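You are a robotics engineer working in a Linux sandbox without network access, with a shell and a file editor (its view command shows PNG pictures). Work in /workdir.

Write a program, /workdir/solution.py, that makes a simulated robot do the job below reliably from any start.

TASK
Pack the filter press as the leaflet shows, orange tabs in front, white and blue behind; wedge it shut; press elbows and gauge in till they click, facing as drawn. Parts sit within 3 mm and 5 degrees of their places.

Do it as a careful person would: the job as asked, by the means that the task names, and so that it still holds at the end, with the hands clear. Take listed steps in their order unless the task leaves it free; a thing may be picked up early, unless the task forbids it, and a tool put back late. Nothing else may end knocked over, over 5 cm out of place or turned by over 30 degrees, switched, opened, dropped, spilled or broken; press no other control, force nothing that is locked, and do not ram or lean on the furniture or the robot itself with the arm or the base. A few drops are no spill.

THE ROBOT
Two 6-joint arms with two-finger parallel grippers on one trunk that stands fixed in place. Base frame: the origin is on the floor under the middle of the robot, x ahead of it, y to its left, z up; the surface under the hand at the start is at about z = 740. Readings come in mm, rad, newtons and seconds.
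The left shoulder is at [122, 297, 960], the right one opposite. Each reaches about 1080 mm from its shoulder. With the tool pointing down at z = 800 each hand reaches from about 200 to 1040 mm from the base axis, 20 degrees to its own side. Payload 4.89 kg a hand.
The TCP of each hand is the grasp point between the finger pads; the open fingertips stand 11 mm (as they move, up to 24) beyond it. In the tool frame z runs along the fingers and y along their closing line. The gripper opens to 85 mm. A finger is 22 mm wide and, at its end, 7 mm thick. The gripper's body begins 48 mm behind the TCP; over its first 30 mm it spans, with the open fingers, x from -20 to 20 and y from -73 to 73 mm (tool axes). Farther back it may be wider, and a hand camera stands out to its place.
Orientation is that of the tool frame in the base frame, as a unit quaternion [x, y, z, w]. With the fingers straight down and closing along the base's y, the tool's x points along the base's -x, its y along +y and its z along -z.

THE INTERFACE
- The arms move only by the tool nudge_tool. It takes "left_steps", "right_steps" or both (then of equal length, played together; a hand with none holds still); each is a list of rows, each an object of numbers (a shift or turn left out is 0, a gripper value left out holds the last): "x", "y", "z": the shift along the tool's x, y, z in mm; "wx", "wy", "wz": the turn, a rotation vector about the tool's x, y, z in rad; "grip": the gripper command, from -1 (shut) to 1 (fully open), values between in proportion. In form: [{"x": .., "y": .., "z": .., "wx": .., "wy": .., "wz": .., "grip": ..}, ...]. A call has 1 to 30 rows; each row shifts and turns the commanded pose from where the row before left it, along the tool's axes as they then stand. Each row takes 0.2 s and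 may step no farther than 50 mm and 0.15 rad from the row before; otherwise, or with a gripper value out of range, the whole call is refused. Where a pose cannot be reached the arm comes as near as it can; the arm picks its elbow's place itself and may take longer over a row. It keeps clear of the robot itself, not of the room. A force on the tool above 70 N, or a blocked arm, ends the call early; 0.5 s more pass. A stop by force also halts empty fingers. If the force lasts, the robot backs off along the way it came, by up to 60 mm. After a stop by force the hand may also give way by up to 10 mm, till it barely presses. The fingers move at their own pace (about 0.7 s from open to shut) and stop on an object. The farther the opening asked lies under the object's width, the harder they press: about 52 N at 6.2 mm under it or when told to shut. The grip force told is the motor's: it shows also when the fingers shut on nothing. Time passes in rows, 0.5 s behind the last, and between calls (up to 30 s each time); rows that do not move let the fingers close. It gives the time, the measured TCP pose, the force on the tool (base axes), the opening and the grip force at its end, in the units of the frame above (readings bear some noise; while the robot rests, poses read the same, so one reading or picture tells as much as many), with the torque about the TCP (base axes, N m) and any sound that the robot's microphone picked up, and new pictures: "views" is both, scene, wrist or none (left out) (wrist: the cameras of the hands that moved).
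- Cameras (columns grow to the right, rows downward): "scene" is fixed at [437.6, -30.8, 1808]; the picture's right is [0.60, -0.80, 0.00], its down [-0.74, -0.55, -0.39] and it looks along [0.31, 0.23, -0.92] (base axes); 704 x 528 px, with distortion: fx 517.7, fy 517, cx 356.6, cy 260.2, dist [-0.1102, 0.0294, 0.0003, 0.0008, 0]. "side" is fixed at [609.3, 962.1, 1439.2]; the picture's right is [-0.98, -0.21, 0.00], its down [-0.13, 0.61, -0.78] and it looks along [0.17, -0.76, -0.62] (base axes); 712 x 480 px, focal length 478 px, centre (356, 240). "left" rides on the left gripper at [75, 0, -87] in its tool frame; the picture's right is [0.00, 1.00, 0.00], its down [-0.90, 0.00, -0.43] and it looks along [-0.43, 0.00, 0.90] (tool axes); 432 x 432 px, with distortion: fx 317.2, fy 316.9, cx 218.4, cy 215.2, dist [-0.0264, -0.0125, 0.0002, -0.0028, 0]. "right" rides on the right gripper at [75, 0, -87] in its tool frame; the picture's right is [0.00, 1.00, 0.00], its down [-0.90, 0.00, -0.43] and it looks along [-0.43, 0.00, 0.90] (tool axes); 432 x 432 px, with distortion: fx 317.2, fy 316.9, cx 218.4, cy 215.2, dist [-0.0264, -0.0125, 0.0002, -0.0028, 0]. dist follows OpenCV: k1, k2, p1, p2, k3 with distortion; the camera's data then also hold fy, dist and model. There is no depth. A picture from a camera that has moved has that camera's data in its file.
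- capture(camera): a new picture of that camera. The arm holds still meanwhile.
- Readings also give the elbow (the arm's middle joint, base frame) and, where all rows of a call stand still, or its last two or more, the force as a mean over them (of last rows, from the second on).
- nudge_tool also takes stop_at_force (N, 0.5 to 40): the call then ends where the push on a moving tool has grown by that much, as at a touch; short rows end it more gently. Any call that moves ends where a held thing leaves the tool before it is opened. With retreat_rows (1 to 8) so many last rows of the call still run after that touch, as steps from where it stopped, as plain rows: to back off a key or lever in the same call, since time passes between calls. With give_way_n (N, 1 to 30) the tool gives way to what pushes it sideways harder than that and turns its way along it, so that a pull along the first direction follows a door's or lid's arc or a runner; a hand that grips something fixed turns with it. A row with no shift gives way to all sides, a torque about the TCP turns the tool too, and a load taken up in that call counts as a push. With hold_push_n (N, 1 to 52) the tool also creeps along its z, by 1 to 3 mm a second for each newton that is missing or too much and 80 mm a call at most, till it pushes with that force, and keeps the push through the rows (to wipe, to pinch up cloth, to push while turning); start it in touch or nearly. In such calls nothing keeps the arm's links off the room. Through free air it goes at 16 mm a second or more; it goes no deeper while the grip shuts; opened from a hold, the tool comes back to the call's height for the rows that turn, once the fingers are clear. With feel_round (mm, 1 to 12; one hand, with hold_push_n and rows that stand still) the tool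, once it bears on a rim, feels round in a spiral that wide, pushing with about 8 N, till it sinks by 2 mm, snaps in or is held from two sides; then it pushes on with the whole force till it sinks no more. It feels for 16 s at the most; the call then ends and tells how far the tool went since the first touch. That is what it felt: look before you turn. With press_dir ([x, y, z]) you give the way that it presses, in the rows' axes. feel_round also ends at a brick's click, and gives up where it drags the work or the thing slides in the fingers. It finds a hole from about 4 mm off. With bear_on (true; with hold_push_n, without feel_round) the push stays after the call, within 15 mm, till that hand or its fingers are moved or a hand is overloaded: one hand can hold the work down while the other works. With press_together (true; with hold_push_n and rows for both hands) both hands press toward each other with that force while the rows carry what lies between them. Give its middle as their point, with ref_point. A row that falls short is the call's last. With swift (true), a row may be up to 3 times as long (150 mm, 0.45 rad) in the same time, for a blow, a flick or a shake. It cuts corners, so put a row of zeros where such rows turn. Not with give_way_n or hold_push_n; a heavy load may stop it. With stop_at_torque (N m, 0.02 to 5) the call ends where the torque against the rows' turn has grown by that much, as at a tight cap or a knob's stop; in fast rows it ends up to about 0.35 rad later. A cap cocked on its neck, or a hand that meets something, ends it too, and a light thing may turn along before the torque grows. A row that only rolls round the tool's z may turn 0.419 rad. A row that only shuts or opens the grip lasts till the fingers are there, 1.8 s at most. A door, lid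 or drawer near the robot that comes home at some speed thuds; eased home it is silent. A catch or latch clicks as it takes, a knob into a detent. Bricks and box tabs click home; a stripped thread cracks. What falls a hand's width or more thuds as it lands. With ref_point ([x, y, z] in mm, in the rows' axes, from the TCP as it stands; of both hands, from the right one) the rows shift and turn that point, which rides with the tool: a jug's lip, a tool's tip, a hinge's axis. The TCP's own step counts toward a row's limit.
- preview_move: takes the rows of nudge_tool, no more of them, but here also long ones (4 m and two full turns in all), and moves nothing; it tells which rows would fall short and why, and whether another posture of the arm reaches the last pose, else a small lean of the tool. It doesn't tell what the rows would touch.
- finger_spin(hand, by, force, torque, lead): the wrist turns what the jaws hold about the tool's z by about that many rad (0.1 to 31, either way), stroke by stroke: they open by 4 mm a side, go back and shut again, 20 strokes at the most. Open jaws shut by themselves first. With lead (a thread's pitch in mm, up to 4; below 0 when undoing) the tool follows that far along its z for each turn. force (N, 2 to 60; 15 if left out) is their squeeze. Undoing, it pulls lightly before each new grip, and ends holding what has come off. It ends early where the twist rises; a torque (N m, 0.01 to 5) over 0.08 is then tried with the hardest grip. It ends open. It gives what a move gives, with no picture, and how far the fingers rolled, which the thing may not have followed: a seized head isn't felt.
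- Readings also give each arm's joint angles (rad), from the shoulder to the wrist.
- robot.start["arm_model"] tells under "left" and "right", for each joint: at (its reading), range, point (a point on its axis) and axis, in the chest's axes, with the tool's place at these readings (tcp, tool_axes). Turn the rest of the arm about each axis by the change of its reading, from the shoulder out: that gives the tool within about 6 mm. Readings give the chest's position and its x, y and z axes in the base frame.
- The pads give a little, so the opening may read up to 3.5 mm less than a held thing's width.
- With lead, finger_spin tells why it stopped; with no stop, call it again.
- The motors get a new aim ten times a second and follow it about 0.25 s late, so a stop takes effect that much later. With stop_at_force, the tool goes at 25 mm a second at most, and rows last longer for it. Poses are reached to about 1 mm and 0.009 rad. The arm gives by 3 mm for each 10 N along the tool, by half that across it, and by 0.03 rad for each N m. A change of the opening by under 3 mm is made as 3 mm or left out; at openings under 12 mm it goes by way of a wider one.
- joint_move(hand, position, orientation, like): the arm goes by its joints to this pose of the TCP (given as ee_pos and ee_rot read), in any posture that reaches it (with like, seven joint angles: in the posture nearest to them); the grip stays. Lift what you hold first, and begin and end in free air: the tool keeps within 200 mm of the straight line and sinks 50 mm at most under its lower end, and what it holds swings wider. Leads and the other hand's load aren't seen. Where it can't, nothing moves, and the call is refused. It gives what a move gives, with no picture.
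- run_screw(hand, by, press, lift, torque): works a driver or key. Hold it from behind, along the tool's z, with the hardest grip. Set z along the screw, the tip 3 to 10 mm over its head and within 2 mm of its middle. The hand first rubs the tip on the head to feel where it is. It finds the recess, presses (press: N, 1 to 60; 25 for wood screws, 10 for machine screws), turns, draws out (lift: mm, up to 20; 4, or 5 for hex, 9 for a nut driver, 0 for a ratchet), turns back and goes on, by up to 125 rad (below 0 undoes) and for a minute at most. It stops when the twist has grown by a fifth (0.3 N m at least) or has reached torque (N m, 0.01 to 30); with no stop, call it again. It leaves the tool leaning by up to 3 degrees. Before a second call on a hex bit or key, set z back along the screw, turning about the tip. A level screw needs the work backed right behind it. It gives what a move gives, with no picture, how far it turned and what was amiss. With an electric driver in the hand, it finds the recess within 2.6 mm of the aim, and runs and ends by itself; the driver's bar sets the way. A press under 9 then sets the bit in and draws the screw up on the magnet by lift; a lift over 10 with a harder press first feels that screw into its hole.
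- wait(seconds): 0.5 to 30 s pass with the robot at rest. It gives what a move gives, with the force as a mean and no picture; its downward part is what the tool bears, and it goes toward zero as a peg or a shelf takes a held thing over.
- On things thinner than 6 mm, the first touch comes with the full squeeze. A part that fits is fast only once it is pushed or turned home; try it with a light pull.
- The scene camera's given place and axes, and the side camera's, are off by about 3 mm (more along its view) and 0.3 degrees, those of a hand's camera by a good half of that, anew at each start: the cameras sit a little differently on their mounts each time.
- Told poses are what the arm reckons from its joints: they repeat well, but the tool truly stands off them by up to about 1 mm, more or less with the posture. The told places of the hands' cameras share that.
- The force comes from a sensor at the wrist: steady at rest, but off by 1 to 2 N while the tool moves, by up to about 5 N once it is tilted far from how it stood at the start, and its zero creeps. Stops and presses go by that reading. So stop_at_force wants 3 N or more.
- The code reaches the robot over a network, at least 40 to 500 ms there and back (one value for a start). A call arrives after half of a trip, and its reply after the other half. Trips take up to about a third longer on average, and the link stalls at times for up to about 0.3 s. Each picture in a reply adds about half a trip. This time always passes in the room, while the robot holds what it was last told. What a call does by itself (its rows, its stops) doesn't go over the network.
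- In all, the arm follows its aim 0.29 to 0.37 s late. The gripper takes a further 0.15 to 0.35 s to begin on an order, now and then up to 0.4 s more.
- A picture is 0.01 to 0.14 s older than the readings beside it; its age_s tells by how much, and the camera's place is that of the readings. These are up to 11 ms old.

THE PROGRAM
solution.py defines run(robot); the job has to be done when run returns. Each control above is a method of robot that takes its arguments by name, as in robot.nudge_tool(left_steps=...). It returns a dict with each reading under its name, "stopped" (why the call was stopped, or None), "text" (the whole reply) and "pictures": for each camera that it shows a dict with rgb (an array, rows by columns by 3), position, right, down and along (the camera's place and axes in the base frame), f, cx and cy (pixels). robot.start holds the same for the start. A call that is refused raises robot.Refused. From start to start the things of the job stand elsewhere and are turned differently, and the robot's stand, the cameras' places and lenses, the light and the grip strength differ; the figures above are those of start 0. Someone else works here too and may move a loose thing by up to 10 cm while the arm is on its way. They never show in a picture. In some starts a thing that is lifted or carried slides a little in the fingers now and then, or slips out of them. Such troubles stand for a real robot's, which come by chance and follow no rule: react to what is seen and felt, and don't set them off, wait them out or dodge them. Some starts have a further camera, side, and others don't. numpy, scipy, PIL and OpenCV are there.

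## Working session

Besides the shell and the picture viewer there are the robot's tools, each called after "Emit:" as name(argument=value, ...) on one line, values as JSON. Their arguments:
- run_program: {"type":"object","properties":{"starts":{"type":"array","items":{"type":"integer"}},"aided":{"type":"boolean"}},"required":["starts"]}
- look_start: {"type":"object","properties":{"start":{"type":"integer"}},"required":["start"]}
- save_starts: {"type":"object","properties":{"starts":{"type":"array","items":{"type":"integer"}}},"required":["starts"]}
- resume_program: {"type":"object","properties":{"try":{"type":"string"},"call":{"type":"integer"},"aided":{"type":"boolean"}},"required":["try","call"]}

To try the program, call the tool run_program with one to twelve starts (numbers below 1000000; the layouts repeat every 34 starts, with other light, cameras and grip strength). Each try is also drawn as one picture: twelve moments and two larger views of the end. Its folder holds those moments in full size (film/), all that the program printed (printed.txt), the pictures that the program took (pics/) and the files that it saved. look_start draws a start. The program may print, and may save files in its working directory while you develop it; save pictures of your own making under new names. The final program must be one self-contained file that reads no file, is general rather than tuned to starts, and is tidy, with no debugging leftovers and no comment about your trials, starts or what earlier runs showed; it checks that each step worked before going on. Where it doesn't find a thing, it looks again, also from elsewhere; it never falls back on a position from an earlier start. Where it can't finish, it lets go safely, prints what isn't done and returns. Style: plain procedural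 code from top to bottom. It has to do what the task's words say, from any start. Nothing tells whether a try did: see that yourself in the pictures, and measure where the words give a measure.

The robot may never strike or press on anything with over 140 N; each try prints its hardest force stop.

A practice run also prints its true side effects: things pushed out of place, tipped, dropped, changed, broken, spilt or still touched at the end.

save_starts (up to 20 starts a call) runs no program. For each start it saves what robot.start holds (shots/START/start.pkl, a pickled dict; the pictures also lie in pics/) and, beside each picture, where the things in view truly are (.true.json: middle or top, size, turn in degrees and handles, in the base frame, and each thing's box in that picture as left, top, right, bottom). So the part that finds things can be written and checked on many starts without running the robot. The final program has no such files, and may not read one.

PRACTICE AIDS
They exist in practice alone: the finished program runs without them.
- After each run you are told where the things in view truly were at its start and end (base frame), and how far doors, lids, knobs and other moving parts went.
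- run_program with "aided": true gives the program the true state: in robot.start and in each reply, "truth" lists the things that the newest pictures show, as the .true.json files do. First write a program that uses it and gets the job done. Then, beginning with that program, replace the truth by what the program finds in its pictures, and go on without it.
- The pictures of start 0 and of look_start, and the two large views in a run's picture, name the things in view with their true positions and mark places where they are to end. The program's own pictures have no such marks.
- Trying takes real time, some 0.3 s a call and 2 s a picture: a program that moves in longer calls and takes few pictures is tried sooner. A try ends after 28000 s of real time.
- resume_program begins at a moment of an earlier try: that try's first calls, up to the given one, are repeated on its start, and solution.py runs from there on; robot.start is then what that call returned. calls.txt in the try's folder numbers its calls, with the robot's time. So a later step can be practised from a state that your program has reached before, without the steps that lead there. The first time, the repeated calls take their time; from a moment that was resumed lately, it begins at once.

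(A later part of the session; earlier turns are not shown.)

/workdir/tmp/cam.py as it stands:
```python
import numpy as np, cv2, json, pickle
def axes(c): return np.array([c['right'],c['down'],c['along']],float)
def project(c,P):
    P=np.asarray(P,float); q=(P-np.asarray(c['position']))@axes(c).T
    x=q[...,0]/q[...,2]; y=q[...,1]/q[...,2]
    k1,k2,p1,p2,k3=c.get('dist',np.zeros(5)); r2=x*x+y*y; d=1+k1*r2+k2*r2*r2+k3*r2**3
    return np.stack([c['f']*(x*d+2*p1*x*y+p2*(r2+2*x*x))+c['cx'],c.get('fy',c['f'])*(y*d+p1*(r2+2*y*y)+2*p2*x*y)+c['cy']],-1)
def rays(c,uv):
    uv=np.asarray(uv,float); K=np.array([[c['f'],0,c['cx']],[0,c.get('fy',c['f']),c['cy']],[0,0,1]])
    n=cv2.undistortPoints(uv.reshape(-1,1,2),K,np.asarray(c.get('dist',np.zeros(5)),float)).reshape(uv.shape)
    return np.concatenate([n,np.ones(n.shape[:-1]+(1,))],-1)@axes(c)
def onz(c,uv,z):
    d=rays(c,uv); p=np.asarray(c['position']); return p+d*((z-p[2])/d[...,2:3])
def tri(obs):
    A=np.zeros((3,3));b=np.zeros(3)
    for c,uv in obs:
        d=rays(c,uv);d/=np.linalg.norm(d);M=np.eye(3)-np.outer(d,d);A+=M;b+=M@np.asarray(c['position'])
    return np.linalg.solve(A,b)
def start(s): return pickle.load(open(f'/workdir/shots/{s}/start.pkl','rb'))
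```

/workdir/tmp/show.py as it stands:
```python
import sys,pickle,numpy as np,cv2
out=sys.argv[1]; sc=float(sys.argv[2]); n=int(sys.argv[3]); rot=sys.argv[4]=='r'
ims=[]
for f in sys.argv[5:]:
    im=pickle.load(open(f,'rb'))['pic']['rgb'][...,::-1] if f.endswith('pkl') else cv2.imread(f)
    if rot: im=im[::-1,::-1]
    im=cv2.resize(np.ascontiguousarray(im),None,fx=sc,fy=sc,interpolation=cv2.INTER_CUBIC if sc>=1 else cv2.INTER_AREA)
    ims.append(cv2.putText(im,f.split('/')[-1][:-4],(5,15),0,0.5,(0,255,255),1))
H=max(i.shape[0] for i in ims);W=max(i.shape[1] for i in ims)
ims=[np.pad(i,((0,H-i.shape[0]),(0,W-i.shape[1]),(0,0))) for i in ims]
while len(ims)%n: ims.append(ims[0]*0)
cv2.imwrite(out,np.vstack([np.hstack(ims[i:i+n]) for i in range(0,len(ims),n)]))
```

View /workdir/tmp/all0.png

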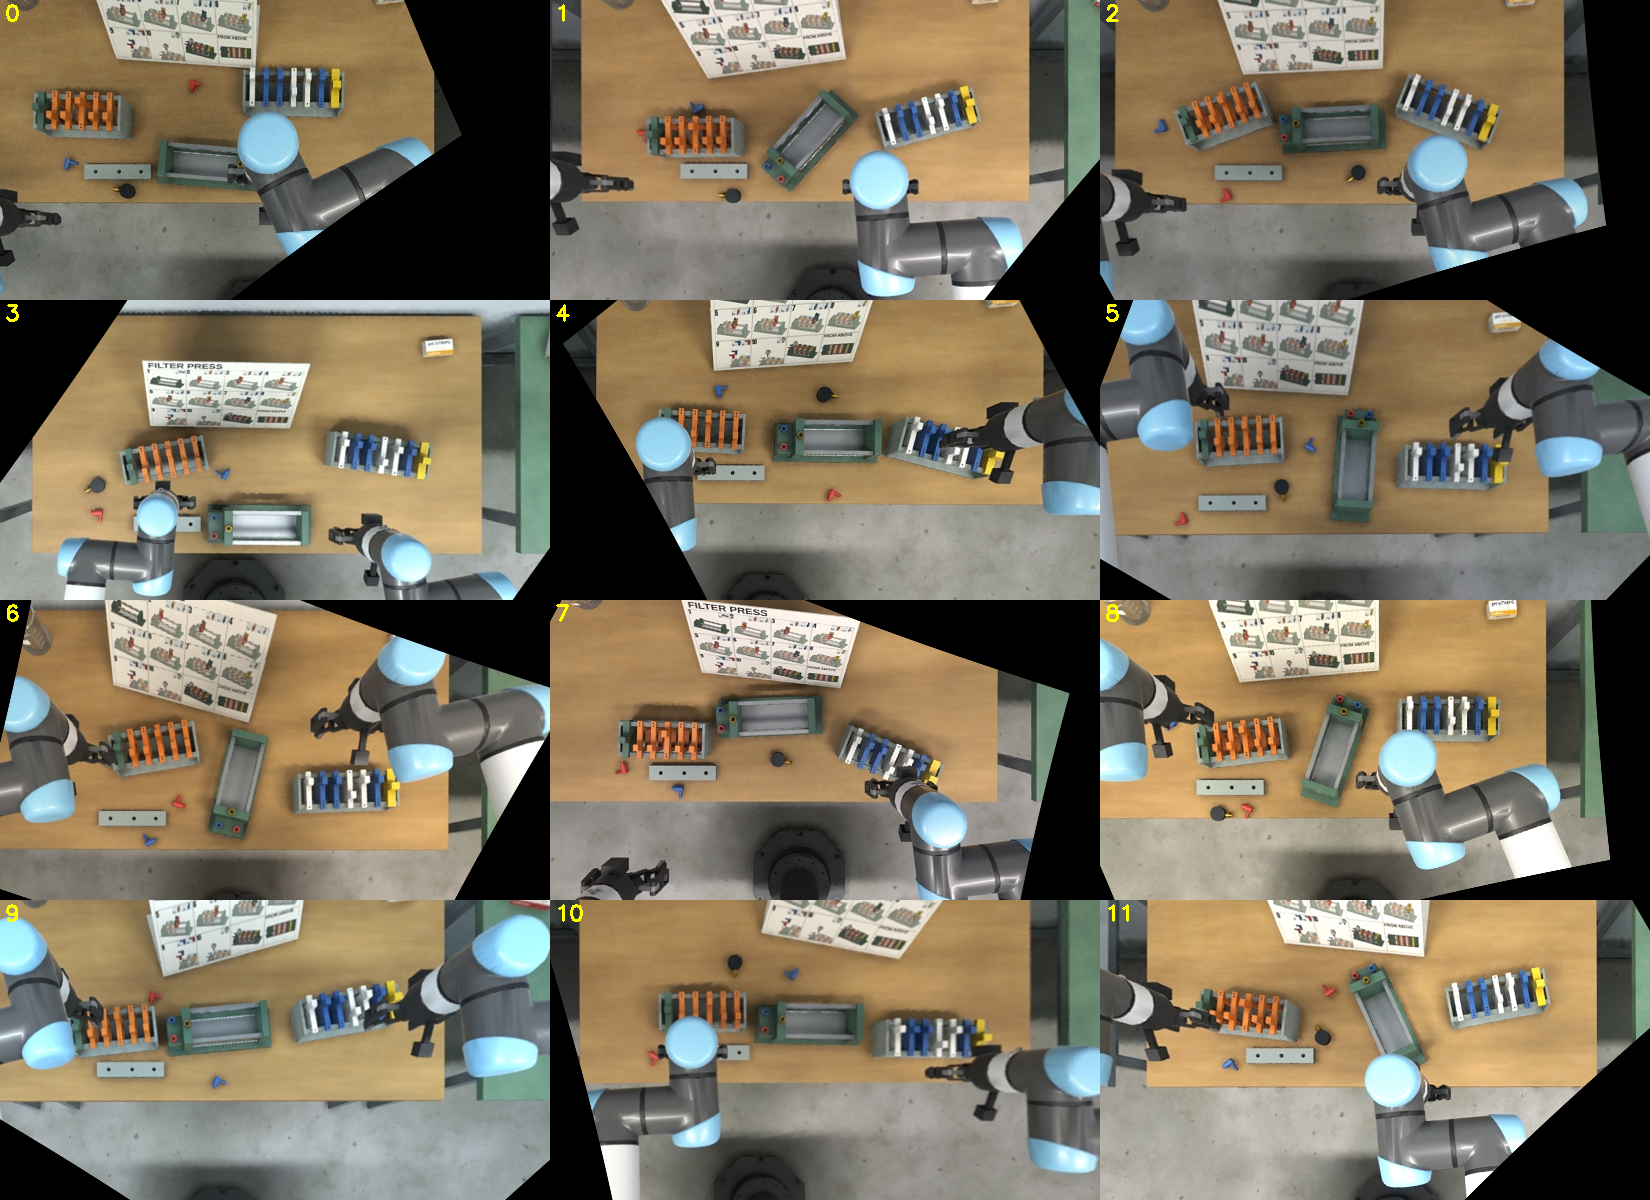

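View /workdir/tmp/all1.png

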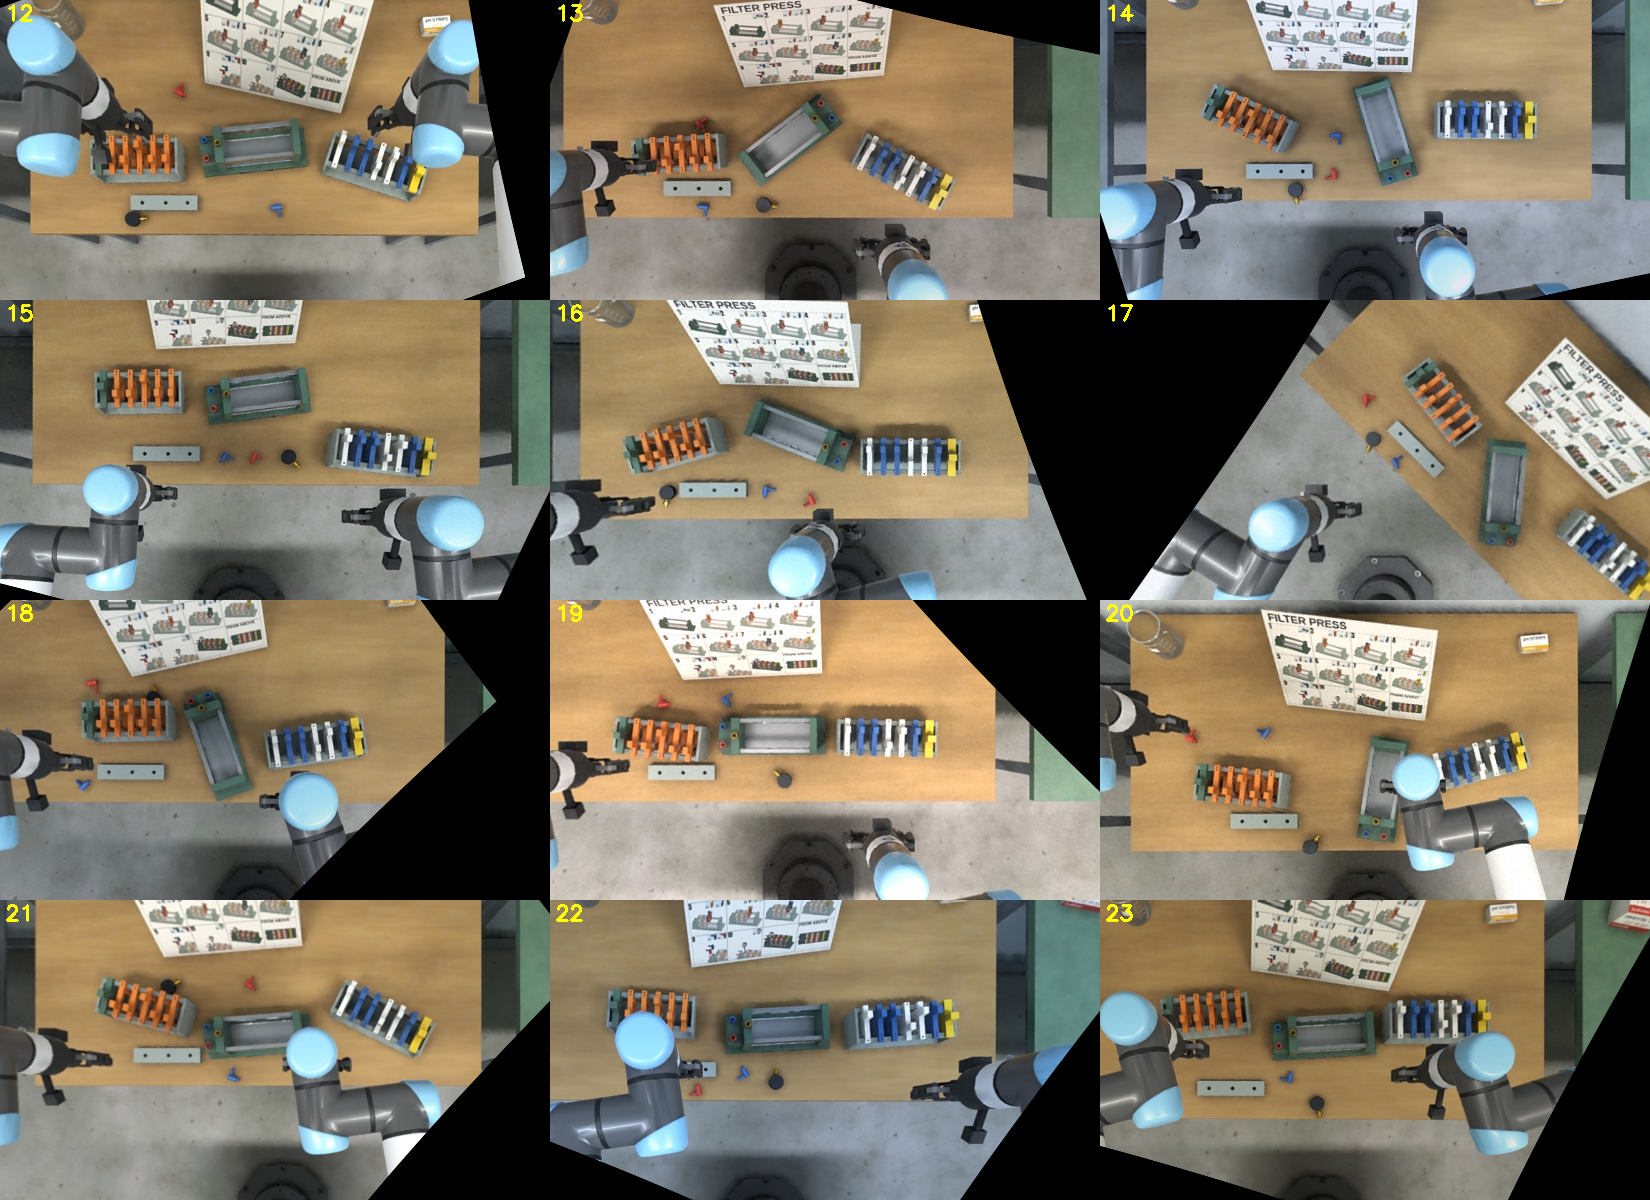

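```bash
cd /workdir; R=runs/004_start0; python3 tmp/show.py tmp/a.png 1.15 3 r $R/g1.pkl $R/g2.pkl $R/e0.pkl $R/e2.pkl $R/o0.pkl $R/o2.pkl $R/w0.pkl $R/s1.pkl $R/s2.pkl;  python3 tmp/show.py tmp/b.png 1.15 3 r $R/s0.pkl $R/s3.pkl $R/s4.pkl $R/s5.pkl $R/s6.pkl $R/s7.pkl $R/s8.pkl $R/s9.pkl $R/s10.pkl
```

```text
(no output)
```

View /workdir/tmp/a.png

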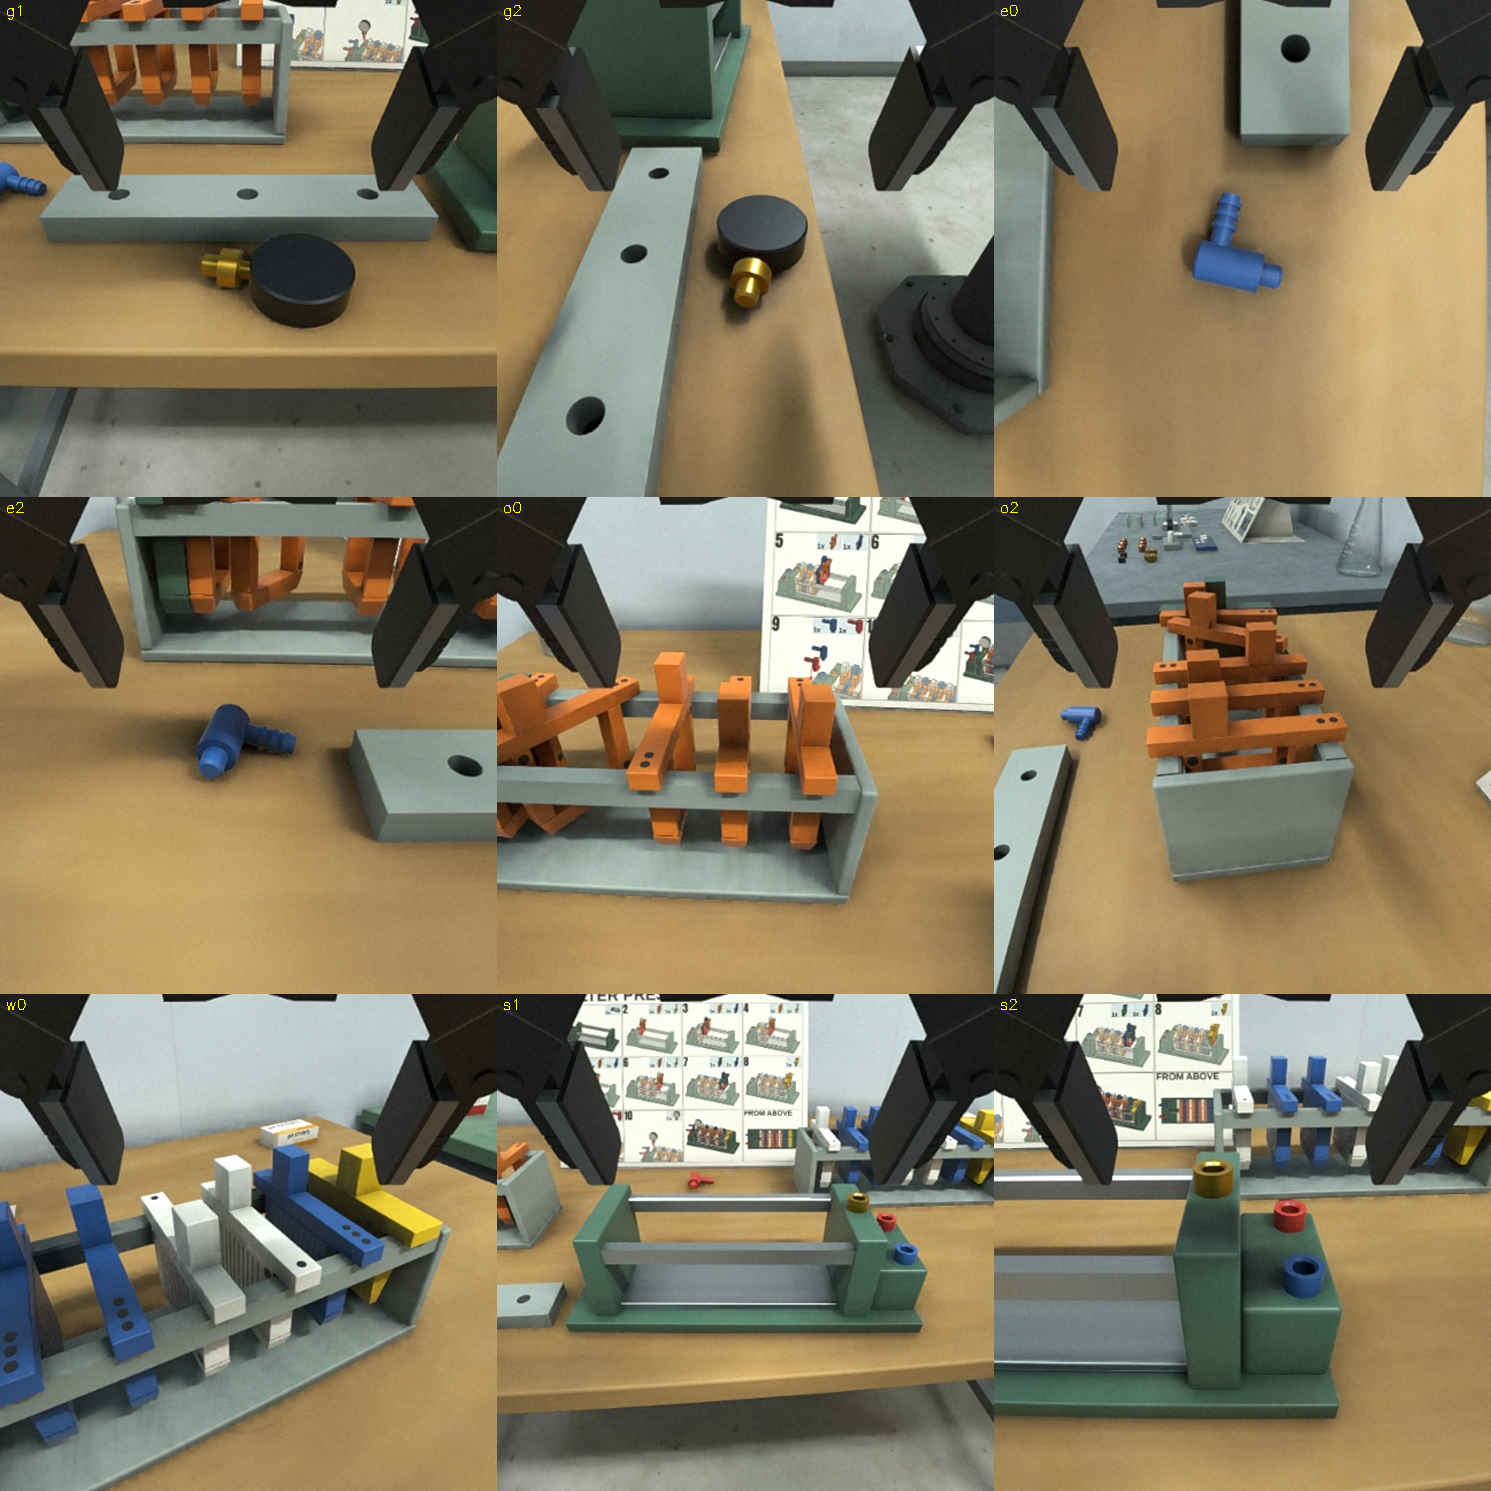

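View /workdir/tmp/b.png

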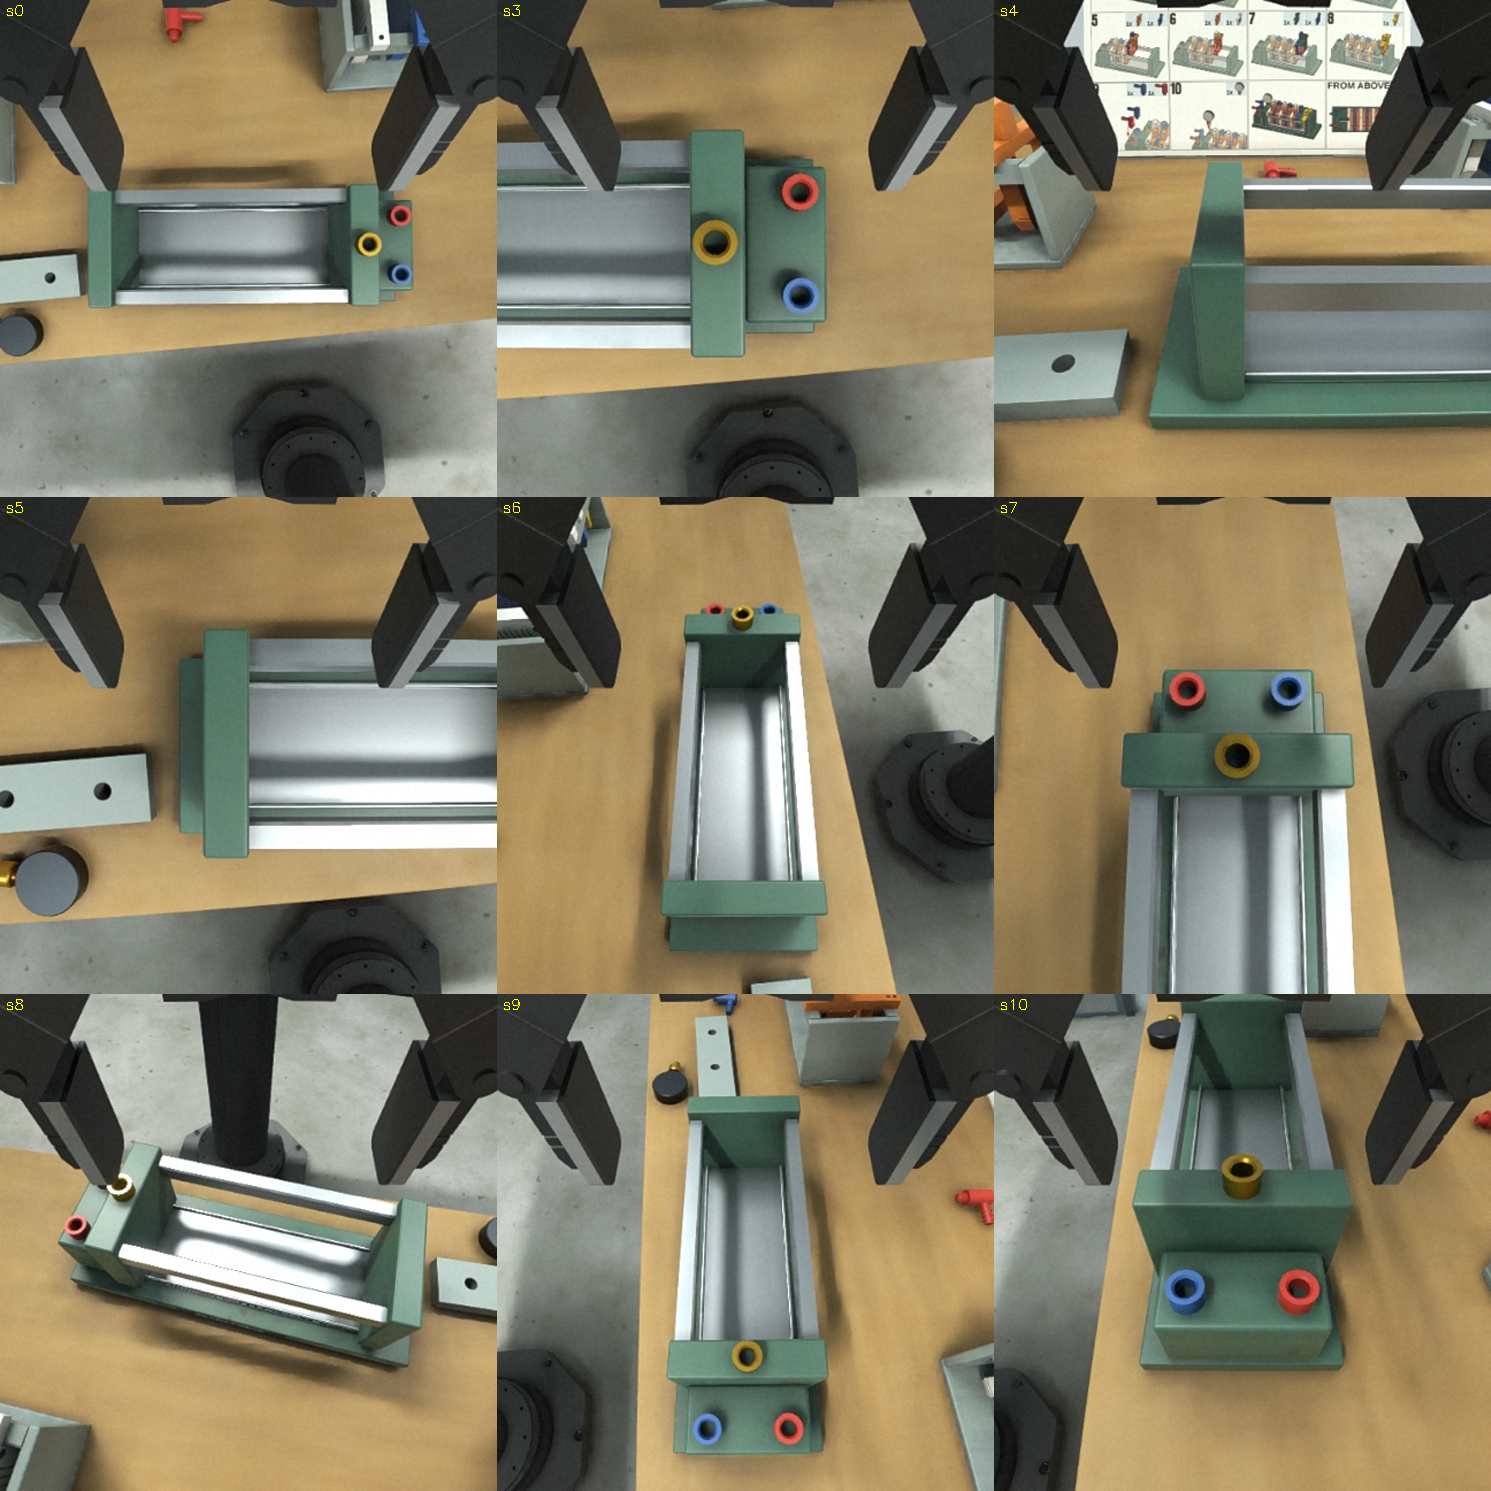

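```bash
cd /workdir/tmp; cat > m1.py <<'E'
from cam import *
from scipy.spatial.transform import Rotation as Rot
np.set_printoptions(precision=1,suppress=True)
def L(n,run='004'): return pickle.load(open(f'/workdir/runs/{run}_start0/{n}.pkl','rb'))['pic']
def px(X,Y,sc=1.15,T=497): return [431-((X%T+.5)/sc-.5),431-((Y%T+.5)/sc-.5)]
def st(P,c=(650,129,740),yaw=85): return Rot.from_euler('z',-yaw,degrees=True).apply(P-np.array(c))
def T(name,*a,**k): print(name,st(tri([(L(n),px(X,Y)) for n,X,Y in a]),**k))
T('brass',('s3',716,243),('s2',1213,1166),('s10',1243,1169),('s7',1237,757))
T('red',('s3',801,191),('s2',1290,1209),('s10',1299,1289),('s7',1186,689))
T('blue',('s3',801,295),('s2',1303,1268),('s10',1185,1290),('s7',1290,690))
T('head in +y',('s3',691,356),('s2',1175,1253),('s7',1354,787))
T('head out +y',('s3',744,356),('s2',1238,1253),('s7',1352,734))
T('head in -y',('s3',691,130),('s2',1198,1153),('s7',1122,786))
T('block',('s3',825,320),('s2',1340,1309),('s10',1148,1326))
T('base',('s2',1337,1400),('s10',1140,1363))
T('tail in +y',('s5',249,856),('s4',1244,264))
T('tail out +y',('s5',204,856),('s4',1192,264))
T('tail in -y',('s5',249,630),('s4',1241,164))
T('base tail +y',('s5',180,832),('s4',1150,415))
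T('rail +y out',('s5',249,848),('s4',1245,283))
T('rail +y in',('s5',249,824),('s4',1245,266))
print('rail low',st(onz(L('s4'),np.array(px(1245,311)),740+65)))
k=dict(c=(0,0,740),yaw=0)
T('gauge top',('g1',303,259),('g2',762,219),**k)
T('gauge tip',('g1',202,265),('g2',747,297),**k)
T('hole mid',('g1',247,194),('g2',634,253),**k)
T('hole 1',('g1',367,193),('g2',659,173),**k)
T('hole 3',('g1',119,193),('g2',585,415),**k)
T('bar corner',('g1',437,217),('g2',702,148),**k)
E
python3 m1.py; cd ..;  R=runs/004_start0; python3 - <<'E'
import pickle,cv2,numpy as np
def c(n,x,y,w=130,sc=5,run='004'):
    im=pickle.load(open(f'/workdir/runs/{run}_start0/{n}.pkl','rb'))['pic']['rgb'][::-1,::-1,::-1]
    return cv2.resize(im[y-w//2:y+w//2,x-w//2:x+w//2].copy(),None,fx=sc,fy=sc,interpolation=cv2.INTER_CUBIC)
cv2.imwrite('/workdir/tmp/a.png',np.vstack([np.hstack([c('e0',212,212),c('e2',212,212)]),np.hstack([c('g0',235,225),c('g1',240,235)])]))
E
```

```text
brass [-98.3  -1.3 107.2]
red [-137.9  -27.3   71.6]
blue [-137.9   24.5   70.9]
head in +y [-87.3  47.5  95.9]
head out +y [-109.6   47.6   96.1]
head in -y [-86.9 -49.7  95. ]
block [-152.1   39.2   61.6]
base [-154.8   53.4   17. ]
tail in +y [109.   46.6  94.9]
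tail out +y [127.7  46.7  94.9]
tail in -y [109.5 -50.6  93.7]
base tail +y [152.3  55.   13.8]
rail +y out [108.7  45.8  85.5]
rail +y in [108.6  35.   85.2]
rail low [108.6  39.2  65. ]
gauge top [580.9 376.7  19.3]
gauge tip [587.7 418.6  11.3]
hole mid [637.  398.9  17.5]
hole 1 [636.7 335.4  17.9]
hole 3 [637.7 468.   17.6]
bar corner [614.8 306.7  17.5]
```

View /workdir/tmp/a.png

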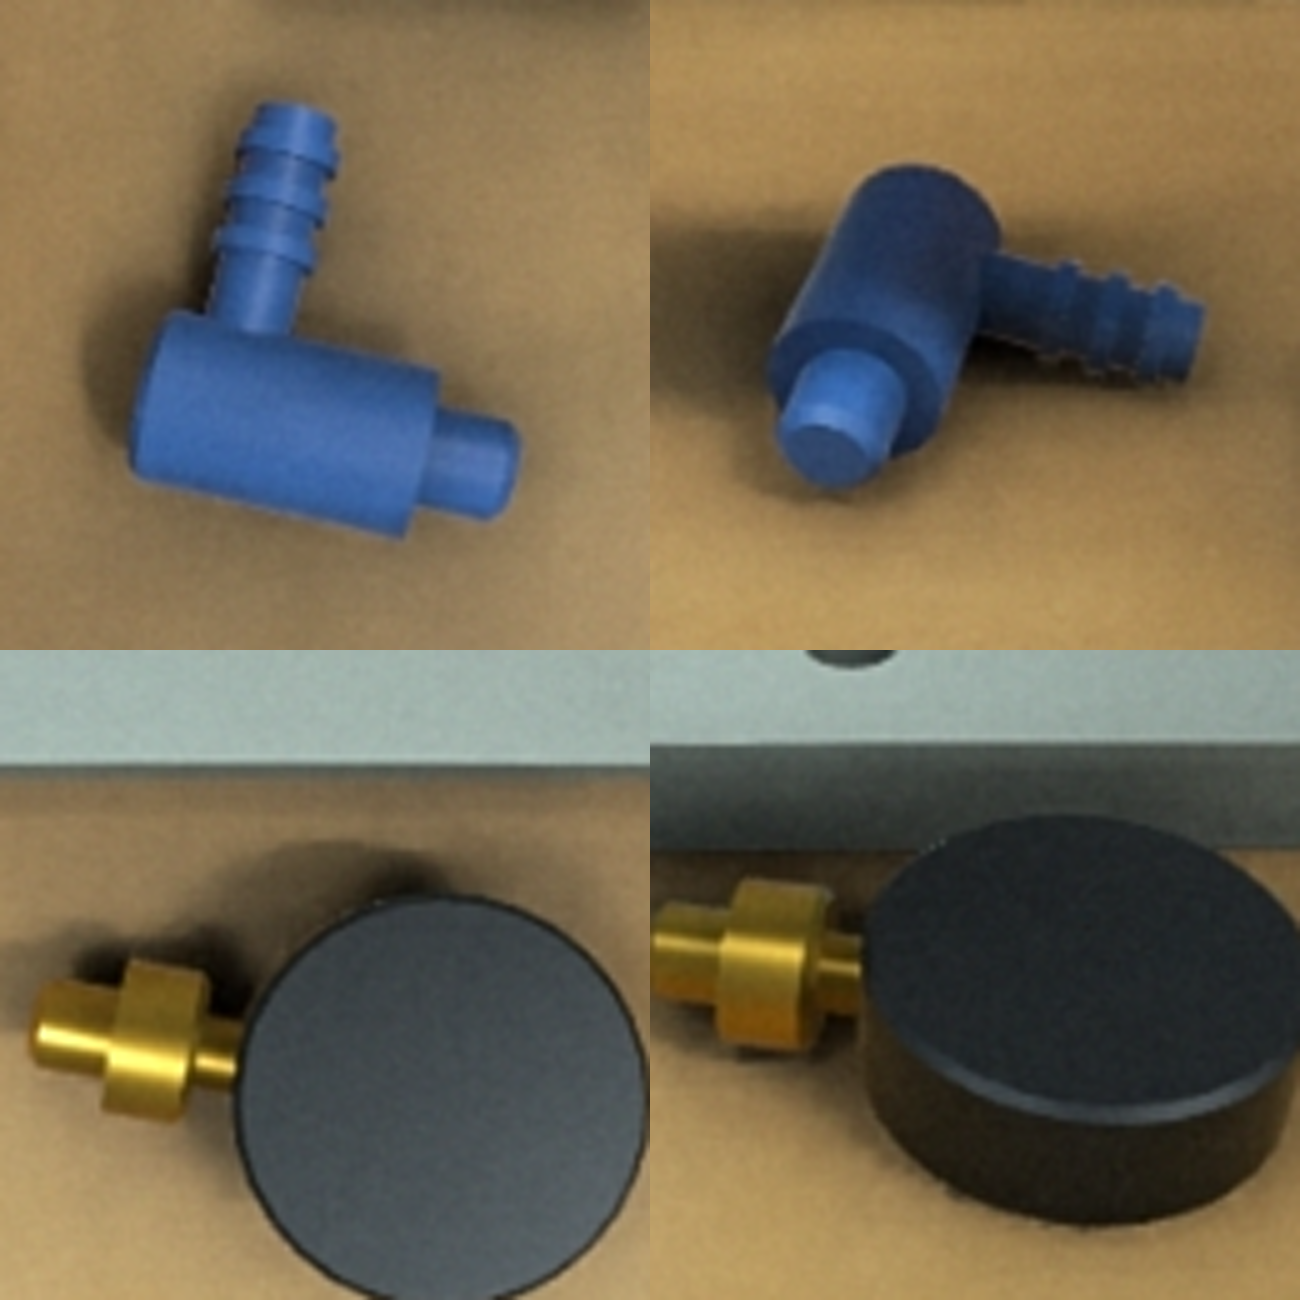

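```bash
cd /workdir/tmp; cat > fit.py <<'E'
from cam import *
from scipy.spatial.transform import Rotation as Rot
def frame(p=(0,0,0),yaw=0.):
    T=np.eye(4);T[:3,:3]=Rot.from_euler('z',yaw,degrees=True).as_matrix();T[:3,3]=p;return T
def step(v):
    T=np.eye(4);T[:3,:3]=Rot.from_rotvec(v[3:]).as_matrix();T[:3,3]=v[:3];return T
def app(T,P): return np.asarray(P,float)@T[:3,:3].T+T[:3,3]
def prism(poly,lo,hi,axis=2,smooth=False,counts=None):
    poly=np.asarray(poly,float);n=len(poly);o=[(axis+1)%3,(axis+2)%3,axis];inv=np.argsort(o)
    e=np.roll(poly,-1,0)-poly;L=np.linalg.norm(e,axis=1);t=e/L[:,None];nr=np.c_[t[:,1],-t[:,0],np.zeros(n)]
    up=np.array([0,0,1.]);rows=[]
    for i in range(n):
        m=1 if smooth else 12
        for f in (np.arange(m)+.5)/m:
            p=poly[i]+e[i]*f
            rows+=[[*p,hi,*t[i],0,*nr[i],*up,1],[*p,lo,*t[i],0,*nr[i],*-up,1]]
        for f in (np.arange(8)+.5)/8: rows.append([*poly[i],lo+(hi-lo)*f,*up,*nr[i],*nr[i-1],not smooth])
    r=np.array(rows,float);N=np.vstack([nr,up,-up]);d=np.r_[(nr[:,:2]*poly).sum(1),hi,-lo]
    return dict(P=r[:,0:3][:,inv],T=r[:,3:6][:,inv],A=r[:,6:9][:,inv],B=r[:,9:12][:,inv],sharp=r[:,12]>0,N=N[:,inv],d=d)
def box(x0,x1,y0,y1,z0,z1): return prism([(x0,y0),(x1,y0),(x1,y1),(x0,y1)],z0,z1)
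def cyl(a,b,r,lo,hi,axis=2):
    t=np.arange(24)*np.pi/12;return prism(np.c_[a+r*np.cos(t),b+r*np.sin(t)],lo,hi,axis,True)
def moved(T,s):
    R=T[:3,:3];N=s['N']@R.T
    return dict(P=app(T,s['P']),T=s['T']@R.T,A=s['A']@R.T,B=s['B']@R.T,sharp=s['sharp'],N=N,d=s['d']+N@T[:3,3])
def cat(m,k): return np.concatenate([s[k] for s in m])
def hidden(eye,P,solids,shrink=.3):
    h=np.zeros(len(P),bool);D=P-eye
    for s in solids:
        den=D@s['N'].T;num=s['d']-shrink-s['N']@eye;t=num/np.where(abs(den)<1e-9,1e-9,den)
        h|=np.where(den<0,t,0).max(1)<np.minimum(np.where(den>=0,t,9).min(1),1)
    return h
FM=np.zeros((432,432),np.uint8)
cv2.fillPoly(FM,[np.array([[0,255],[100,250],[120,320],[95,400],[110,432],[0,432]]),np.array([[432,255],[332,250],[312,320],[337,400],[322,432],[432,432]]),np.array([[100,415],[330,415],[330,432],[100,432]])],1)
def visible(c,m):
    P=cat(m,'P');eye=np.asarray(c['position']);v=eye-P
    fa=(cat(m,'A')*v).sum(1)>0;fb=(cat(m,'B')*v).sum(1)>0
    ok=np.where(cat(m,'sharp'),fa|fb,fa!=fb)&((-v@np.asarray(c['along']))>30)
    uv=project(c,P);H,W=c['rgb'].shape[:2];ok&=(uv[:,0]>4)&(uv[:,0]<W-5)&(uv[:,1]>4)&(uv[:,1]<H-5)&((-v@np.asarray(c['along']))>.6*np.linalg.norm(v,axis=1))
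    i=np.flatnonzero(ok);i=i[~hidden(eye,P[i],m)]
    if H==432: i=i[FM[uv[i,1].astype(int),uv[i,0].astype(int)]==0]
    return i
def search(c,P,T,k):
    if 'lab' not in c: c['lab']=cv2.GaussianBlur(cv2.cvtColor(c['rgb'].astype(np.float32)/255,cv2.COLOR_RGB2Lab),(0,0),.7)
    uv=project(c,P);t=project(c,P+T)-uv;t/=np.linalg.norm(t,axis=1)[:,None]+1e-9;n=np.c_[-t[:,1],t[:,0]]
    s=np.arange(-k-1.5,k+1.51,.5);prof=0
    for a in(-1,0,1):
        g=(uv[:,None]+s[None,:,None]*n[:,None]+a*t[:,None]).astype(np.float32)
        prof=prof+cv2.remap(c['lab'],g[...,0],g[...,1],cv2.INTER_LINEAR,borderMode=cv2.BORDER_REPLICATE)/3
    g=np.linalg.norm(prof[:,2:]-prof[:,:-2],axis=2);s=s[1:-1]
    peak=(g[:,1:-1]>=g[:,2:])&(g[:,1:-1]>g[:,:-2])
    sc=np.sqrt(g[:,1:-1])*peak*np.exp(-.5*(s[1:-1]/(.8*k))**2);j=sc.argmax(1)+1;i=np.arange(len(P))
    a,b,d=g[i,j-1],g[i,j],g[i,j+1];off=s[j]+.25*(a-d)/np.minimum(a-2*b+d,-1e-6)
    w=np.clip((b-1)/4,0,1)*(sc.max(1)>0)
    return uv+n*np.clip(off,-k-1,k+1)[:,None],n,w
def recam(c,v):
    c2=dict(c);A=axes(c);c2['position']=np.asarray(c['position'])+v[:3]@A
    c2['right'],c2['down'],c2['along']=Rot.from_rotvec(v[3:]/57.3).as_matrix().T@A;return c2
def solve(views,model,par,sig,cam0=np.zeros(6),camsig=(2,2,3,.2,.2,.2),ks=(8,6,4,3,2,2,1.5,1.5)):
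    names=list(par);x=np.r_[[par[n] for n in names],cam0];x0=x.copy();sg=np.r_[[sig.get(n,3) for n in names],camsig]
    for c in views: search(c,np.ones((1,3)),np.ones((1,3)),2)
    for k in ks:
        mk=lambda x:model(**dict(zip(names,x[:-6])))
        m=mk(x);obs=[]
        for c in views:
            c2=recam(c,x[-6:]);i=visible(c2,m)
            if len(i): obs.append((c,i,*search(c2,cat(m,'P')[i],cat(m,'T')[i],k)))
        def res(x):
            P=cat(mk(x),'P');return np.concatenate([((project(recam(c,x[-6:]),P[i])-uv)*n).sum(1) for c,i,uv,n,w in obs])
        r=res(x);J=np.stack([(res(x+.01*e)-r)/.01 for e in np.eye(len(x))],1);w0=np.concatenate([o[4] for o in obs]);dx=x*0
        for _ in range(6):
            w=w0/(1+((r+J@dx)/(.3*k))**2)**2/4
            dx=-np.linalg.solve(J.T@(J*w[:,None])+np.diag(1/sg**2),J.T@(w*r)+(x-x0)/sg**2)
        x=x+dx
    print('inl',np.mean(abs(r+J@dx)[w0>.3]<1).round(2),'cam',x[-6:].round(2));print({n:round(float(v),1) for n,v in zip(names,x)})
    return dict(zip(names,x)),x[-6:]
def draw(views,m,cam,out,sc=1.6,n=2,crop=None):
    ims=[]
    for c in views:
        c2=recam(c,cam);uv=project(c2,cat(m,'P')[visible(c2,m)]);im=c['rgb'][...,::-1]
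        if crop:
            o=np.clip(uv.mean(0)-crop/2,0,432-crop).astype(int);im=im[o[1]:o[1]+crop,o[0]:o[0]+crop];uv=uv-o
        im=cv2.resize(im.copy(),None,fx=sc,fy=sc,interpolation=cv2.INTER_CUBIC)
        for u in uv: cv2.circle(im,tuple(np.round((u+.5)*sc-.5).astype(int)),1,(255,0,255),-1)
        ims.append(im[::-1,::-1])
    while len(ims)%n: ims.append(ims[0]*0)
    cv2.imwrite(out,np.vstack([np.hstack(ims[i:i+n]) for i in range(0,len(ims),n)]))
def L(n,run='004'): return pickle.load(open(f'/workdir/runs/{run}_start0/{n}.pkl','rb'))['pic']
E
cat > m2.py <<'E'
from fit import *
def stand(x,y,yaw,z,bz,hx0,hx1,hy,hz,tx0,tx1,ty,tz,kx,ky,kz,ry0,ry1,rz0,rz1,sx,sy,sz,sr,gx,gz,gr,hr,by):
    m=[box(-155,155,-by,by,0,bz),box(hx0,hx1,-hy,hy,bz,hz),box(tx0,tx1,-ty,ty,bz,tz),box(kx,hx0,-ky,ky,bz,kz),box(hx1,tx0,ry0,ry1,rz0,rz1),box(hx1,tx0,-ry1,-ry0,rz0,rz1),
       cyl(sx,sy,sr,kz,sz),cyl(sx,-sy,sr,kz,sz),cyl(gx,0,gr,hz,gz),cyl(sx,sy,hr,sz-.01,sz),cyl(sx,-sy,hr,sz-.01,sz),cyl(gx,0,hr,gz-.01,gz)]
    return [moved(frame((x,y,z),yaw),s) for s in m]
par=dict(x=650,y=129,yaw=85,z=740,bz=12,hx0=-109.5,hx1=-87,hy=49,hz=95,tx0=109,tx1=128,ty=49,tz=95,kx=-152,ky=41,kz=61,ry0=36,ry1=46,rz0=69,rz1=85,sx=-138,sy=26,sz=71,sr=9,gx=-98,gz=106,gr=9.5,hr=5.5,by=57)
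V=[L(f's{i}') for i in range(11)]
p,cam=solve(V,stand,par,dict(z=.05))
draw([V[i] for i in(2,4,10,7)],stand(**p),cam,'a.png')
def elbow(x,y,z,yaw,roll,r,h,sr,sl,br,bl,bz):
    T=frame((x,y,z),yaw)@step([0,0,0,np.pi/2,0,0])@frame(yaw=roll)
    return [moved(T,s) for s in[cyl(0,0,r,0,h),cyl(0,0,sr,-sl,0),cyl(0,bz,br,-bl,-r+1,0)]]
V=[L(n) for n in('e0','e1','e2','o2')]
p,_=solve(V,elbow,dict(x=651,y=558,z=748,yaw=77,roll=7,r=8,h=27,sr=5,sl=9,br=4,bl=30,bz=19),dict(x=10,y=10,yaw=10,roll=10),cam,[.01]*6,ks=(14,12,10,8,6,4,3,2,2,2))
draw(V,elbow(**p),cam,'b.png',4,2,130)
def gauge(x,y,z,yaw,pitch,r,t,c,cr,ch,sr,sl,nr):
    T=frame((x,y,z),yaw)@step([0,0,0,np.pi/2+pitch/57,0,0])@frame((0,0,-c))
    return [moved(T,s) for s in[cyl(c,0,r,-t,t,1),cyl(0,0,cr,0,ch),cyl(0,0,sr,-sl,0),cyl(0,0,nr,ch,c-r+1)]]
V=[L(n) for n in('g0','g1','g2','s5')]
p,_=solve(V,gauge,dict(x=581,y=377,z=748.5,yaw=-9,pitch=0,r=21,t=8,c=34,cr=8,ch=8,sr=5,sl=9,nr=3.5),{},cam,[.01]*6)
draw(V,gauge(**p),cam,'c.png',3,2,170)
E
time python3 m2.py
```

```text
inl 0.88 cam [ 0.84 -1.35 -1.24 -0.16 -0.    0.15]
{'x': 650.9, 'y': 128.5, 'yaw': 85.0, 'z': 740.0, 'bz': 14.5, 'hx0': -109.1, 'hx1': -85.3, 'hy': 49.4, 'hz': 95.7, 'tx0': 110.2, 'tx1': 130.1, 'ty': 49.7, 'tz': 94.6, 'kx': -151.8, 'ky': 41.3, 'kz': 60.7, 'ry0': 37.4, 'ry1': 48.1, 'rz0': 70.5, 'rz1': 85.4, 'sx': -137.1, 'sy': 26.0, 'sz': 70.6, 'sr': 9.0, 'gx': -97.0, 'gz': 105.7, 'gr': 9.0, 'hr': 5.0, 'by': 56.7}
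inl 0.83 cam [ 0.84 -1.35 -1.24 -0.16 -0.    0.15]
{'x': 652.4, 'y': 560.7, 'z': 749.4, 'yaw': 77.0, 'roll': 8.5, 'r': 8.4, 'h': 26.7, 'sr': 4.9, 'sl': 8.6, 'br': 4.2, 'bl': 29.7, 'bz': 19.1}
inl 0.83 cam [ 0.84 -1.35 -1.24 -0.15 -0.    0.15]
{'x': 581.1, 'y': 377.1, 'z': 748.7, 'yaw': -11.0, 'pitch': 0.6, 'r': 21.7, 't': 7.5, 'c': 35.0, 'cr': 8.5, 'ch': 8.2, 'sr': 4.9, 'sl': 7.9, 'nr': 1.6}
real	0m5.943s
user	0m6.787s
sys	0m0.124s
```

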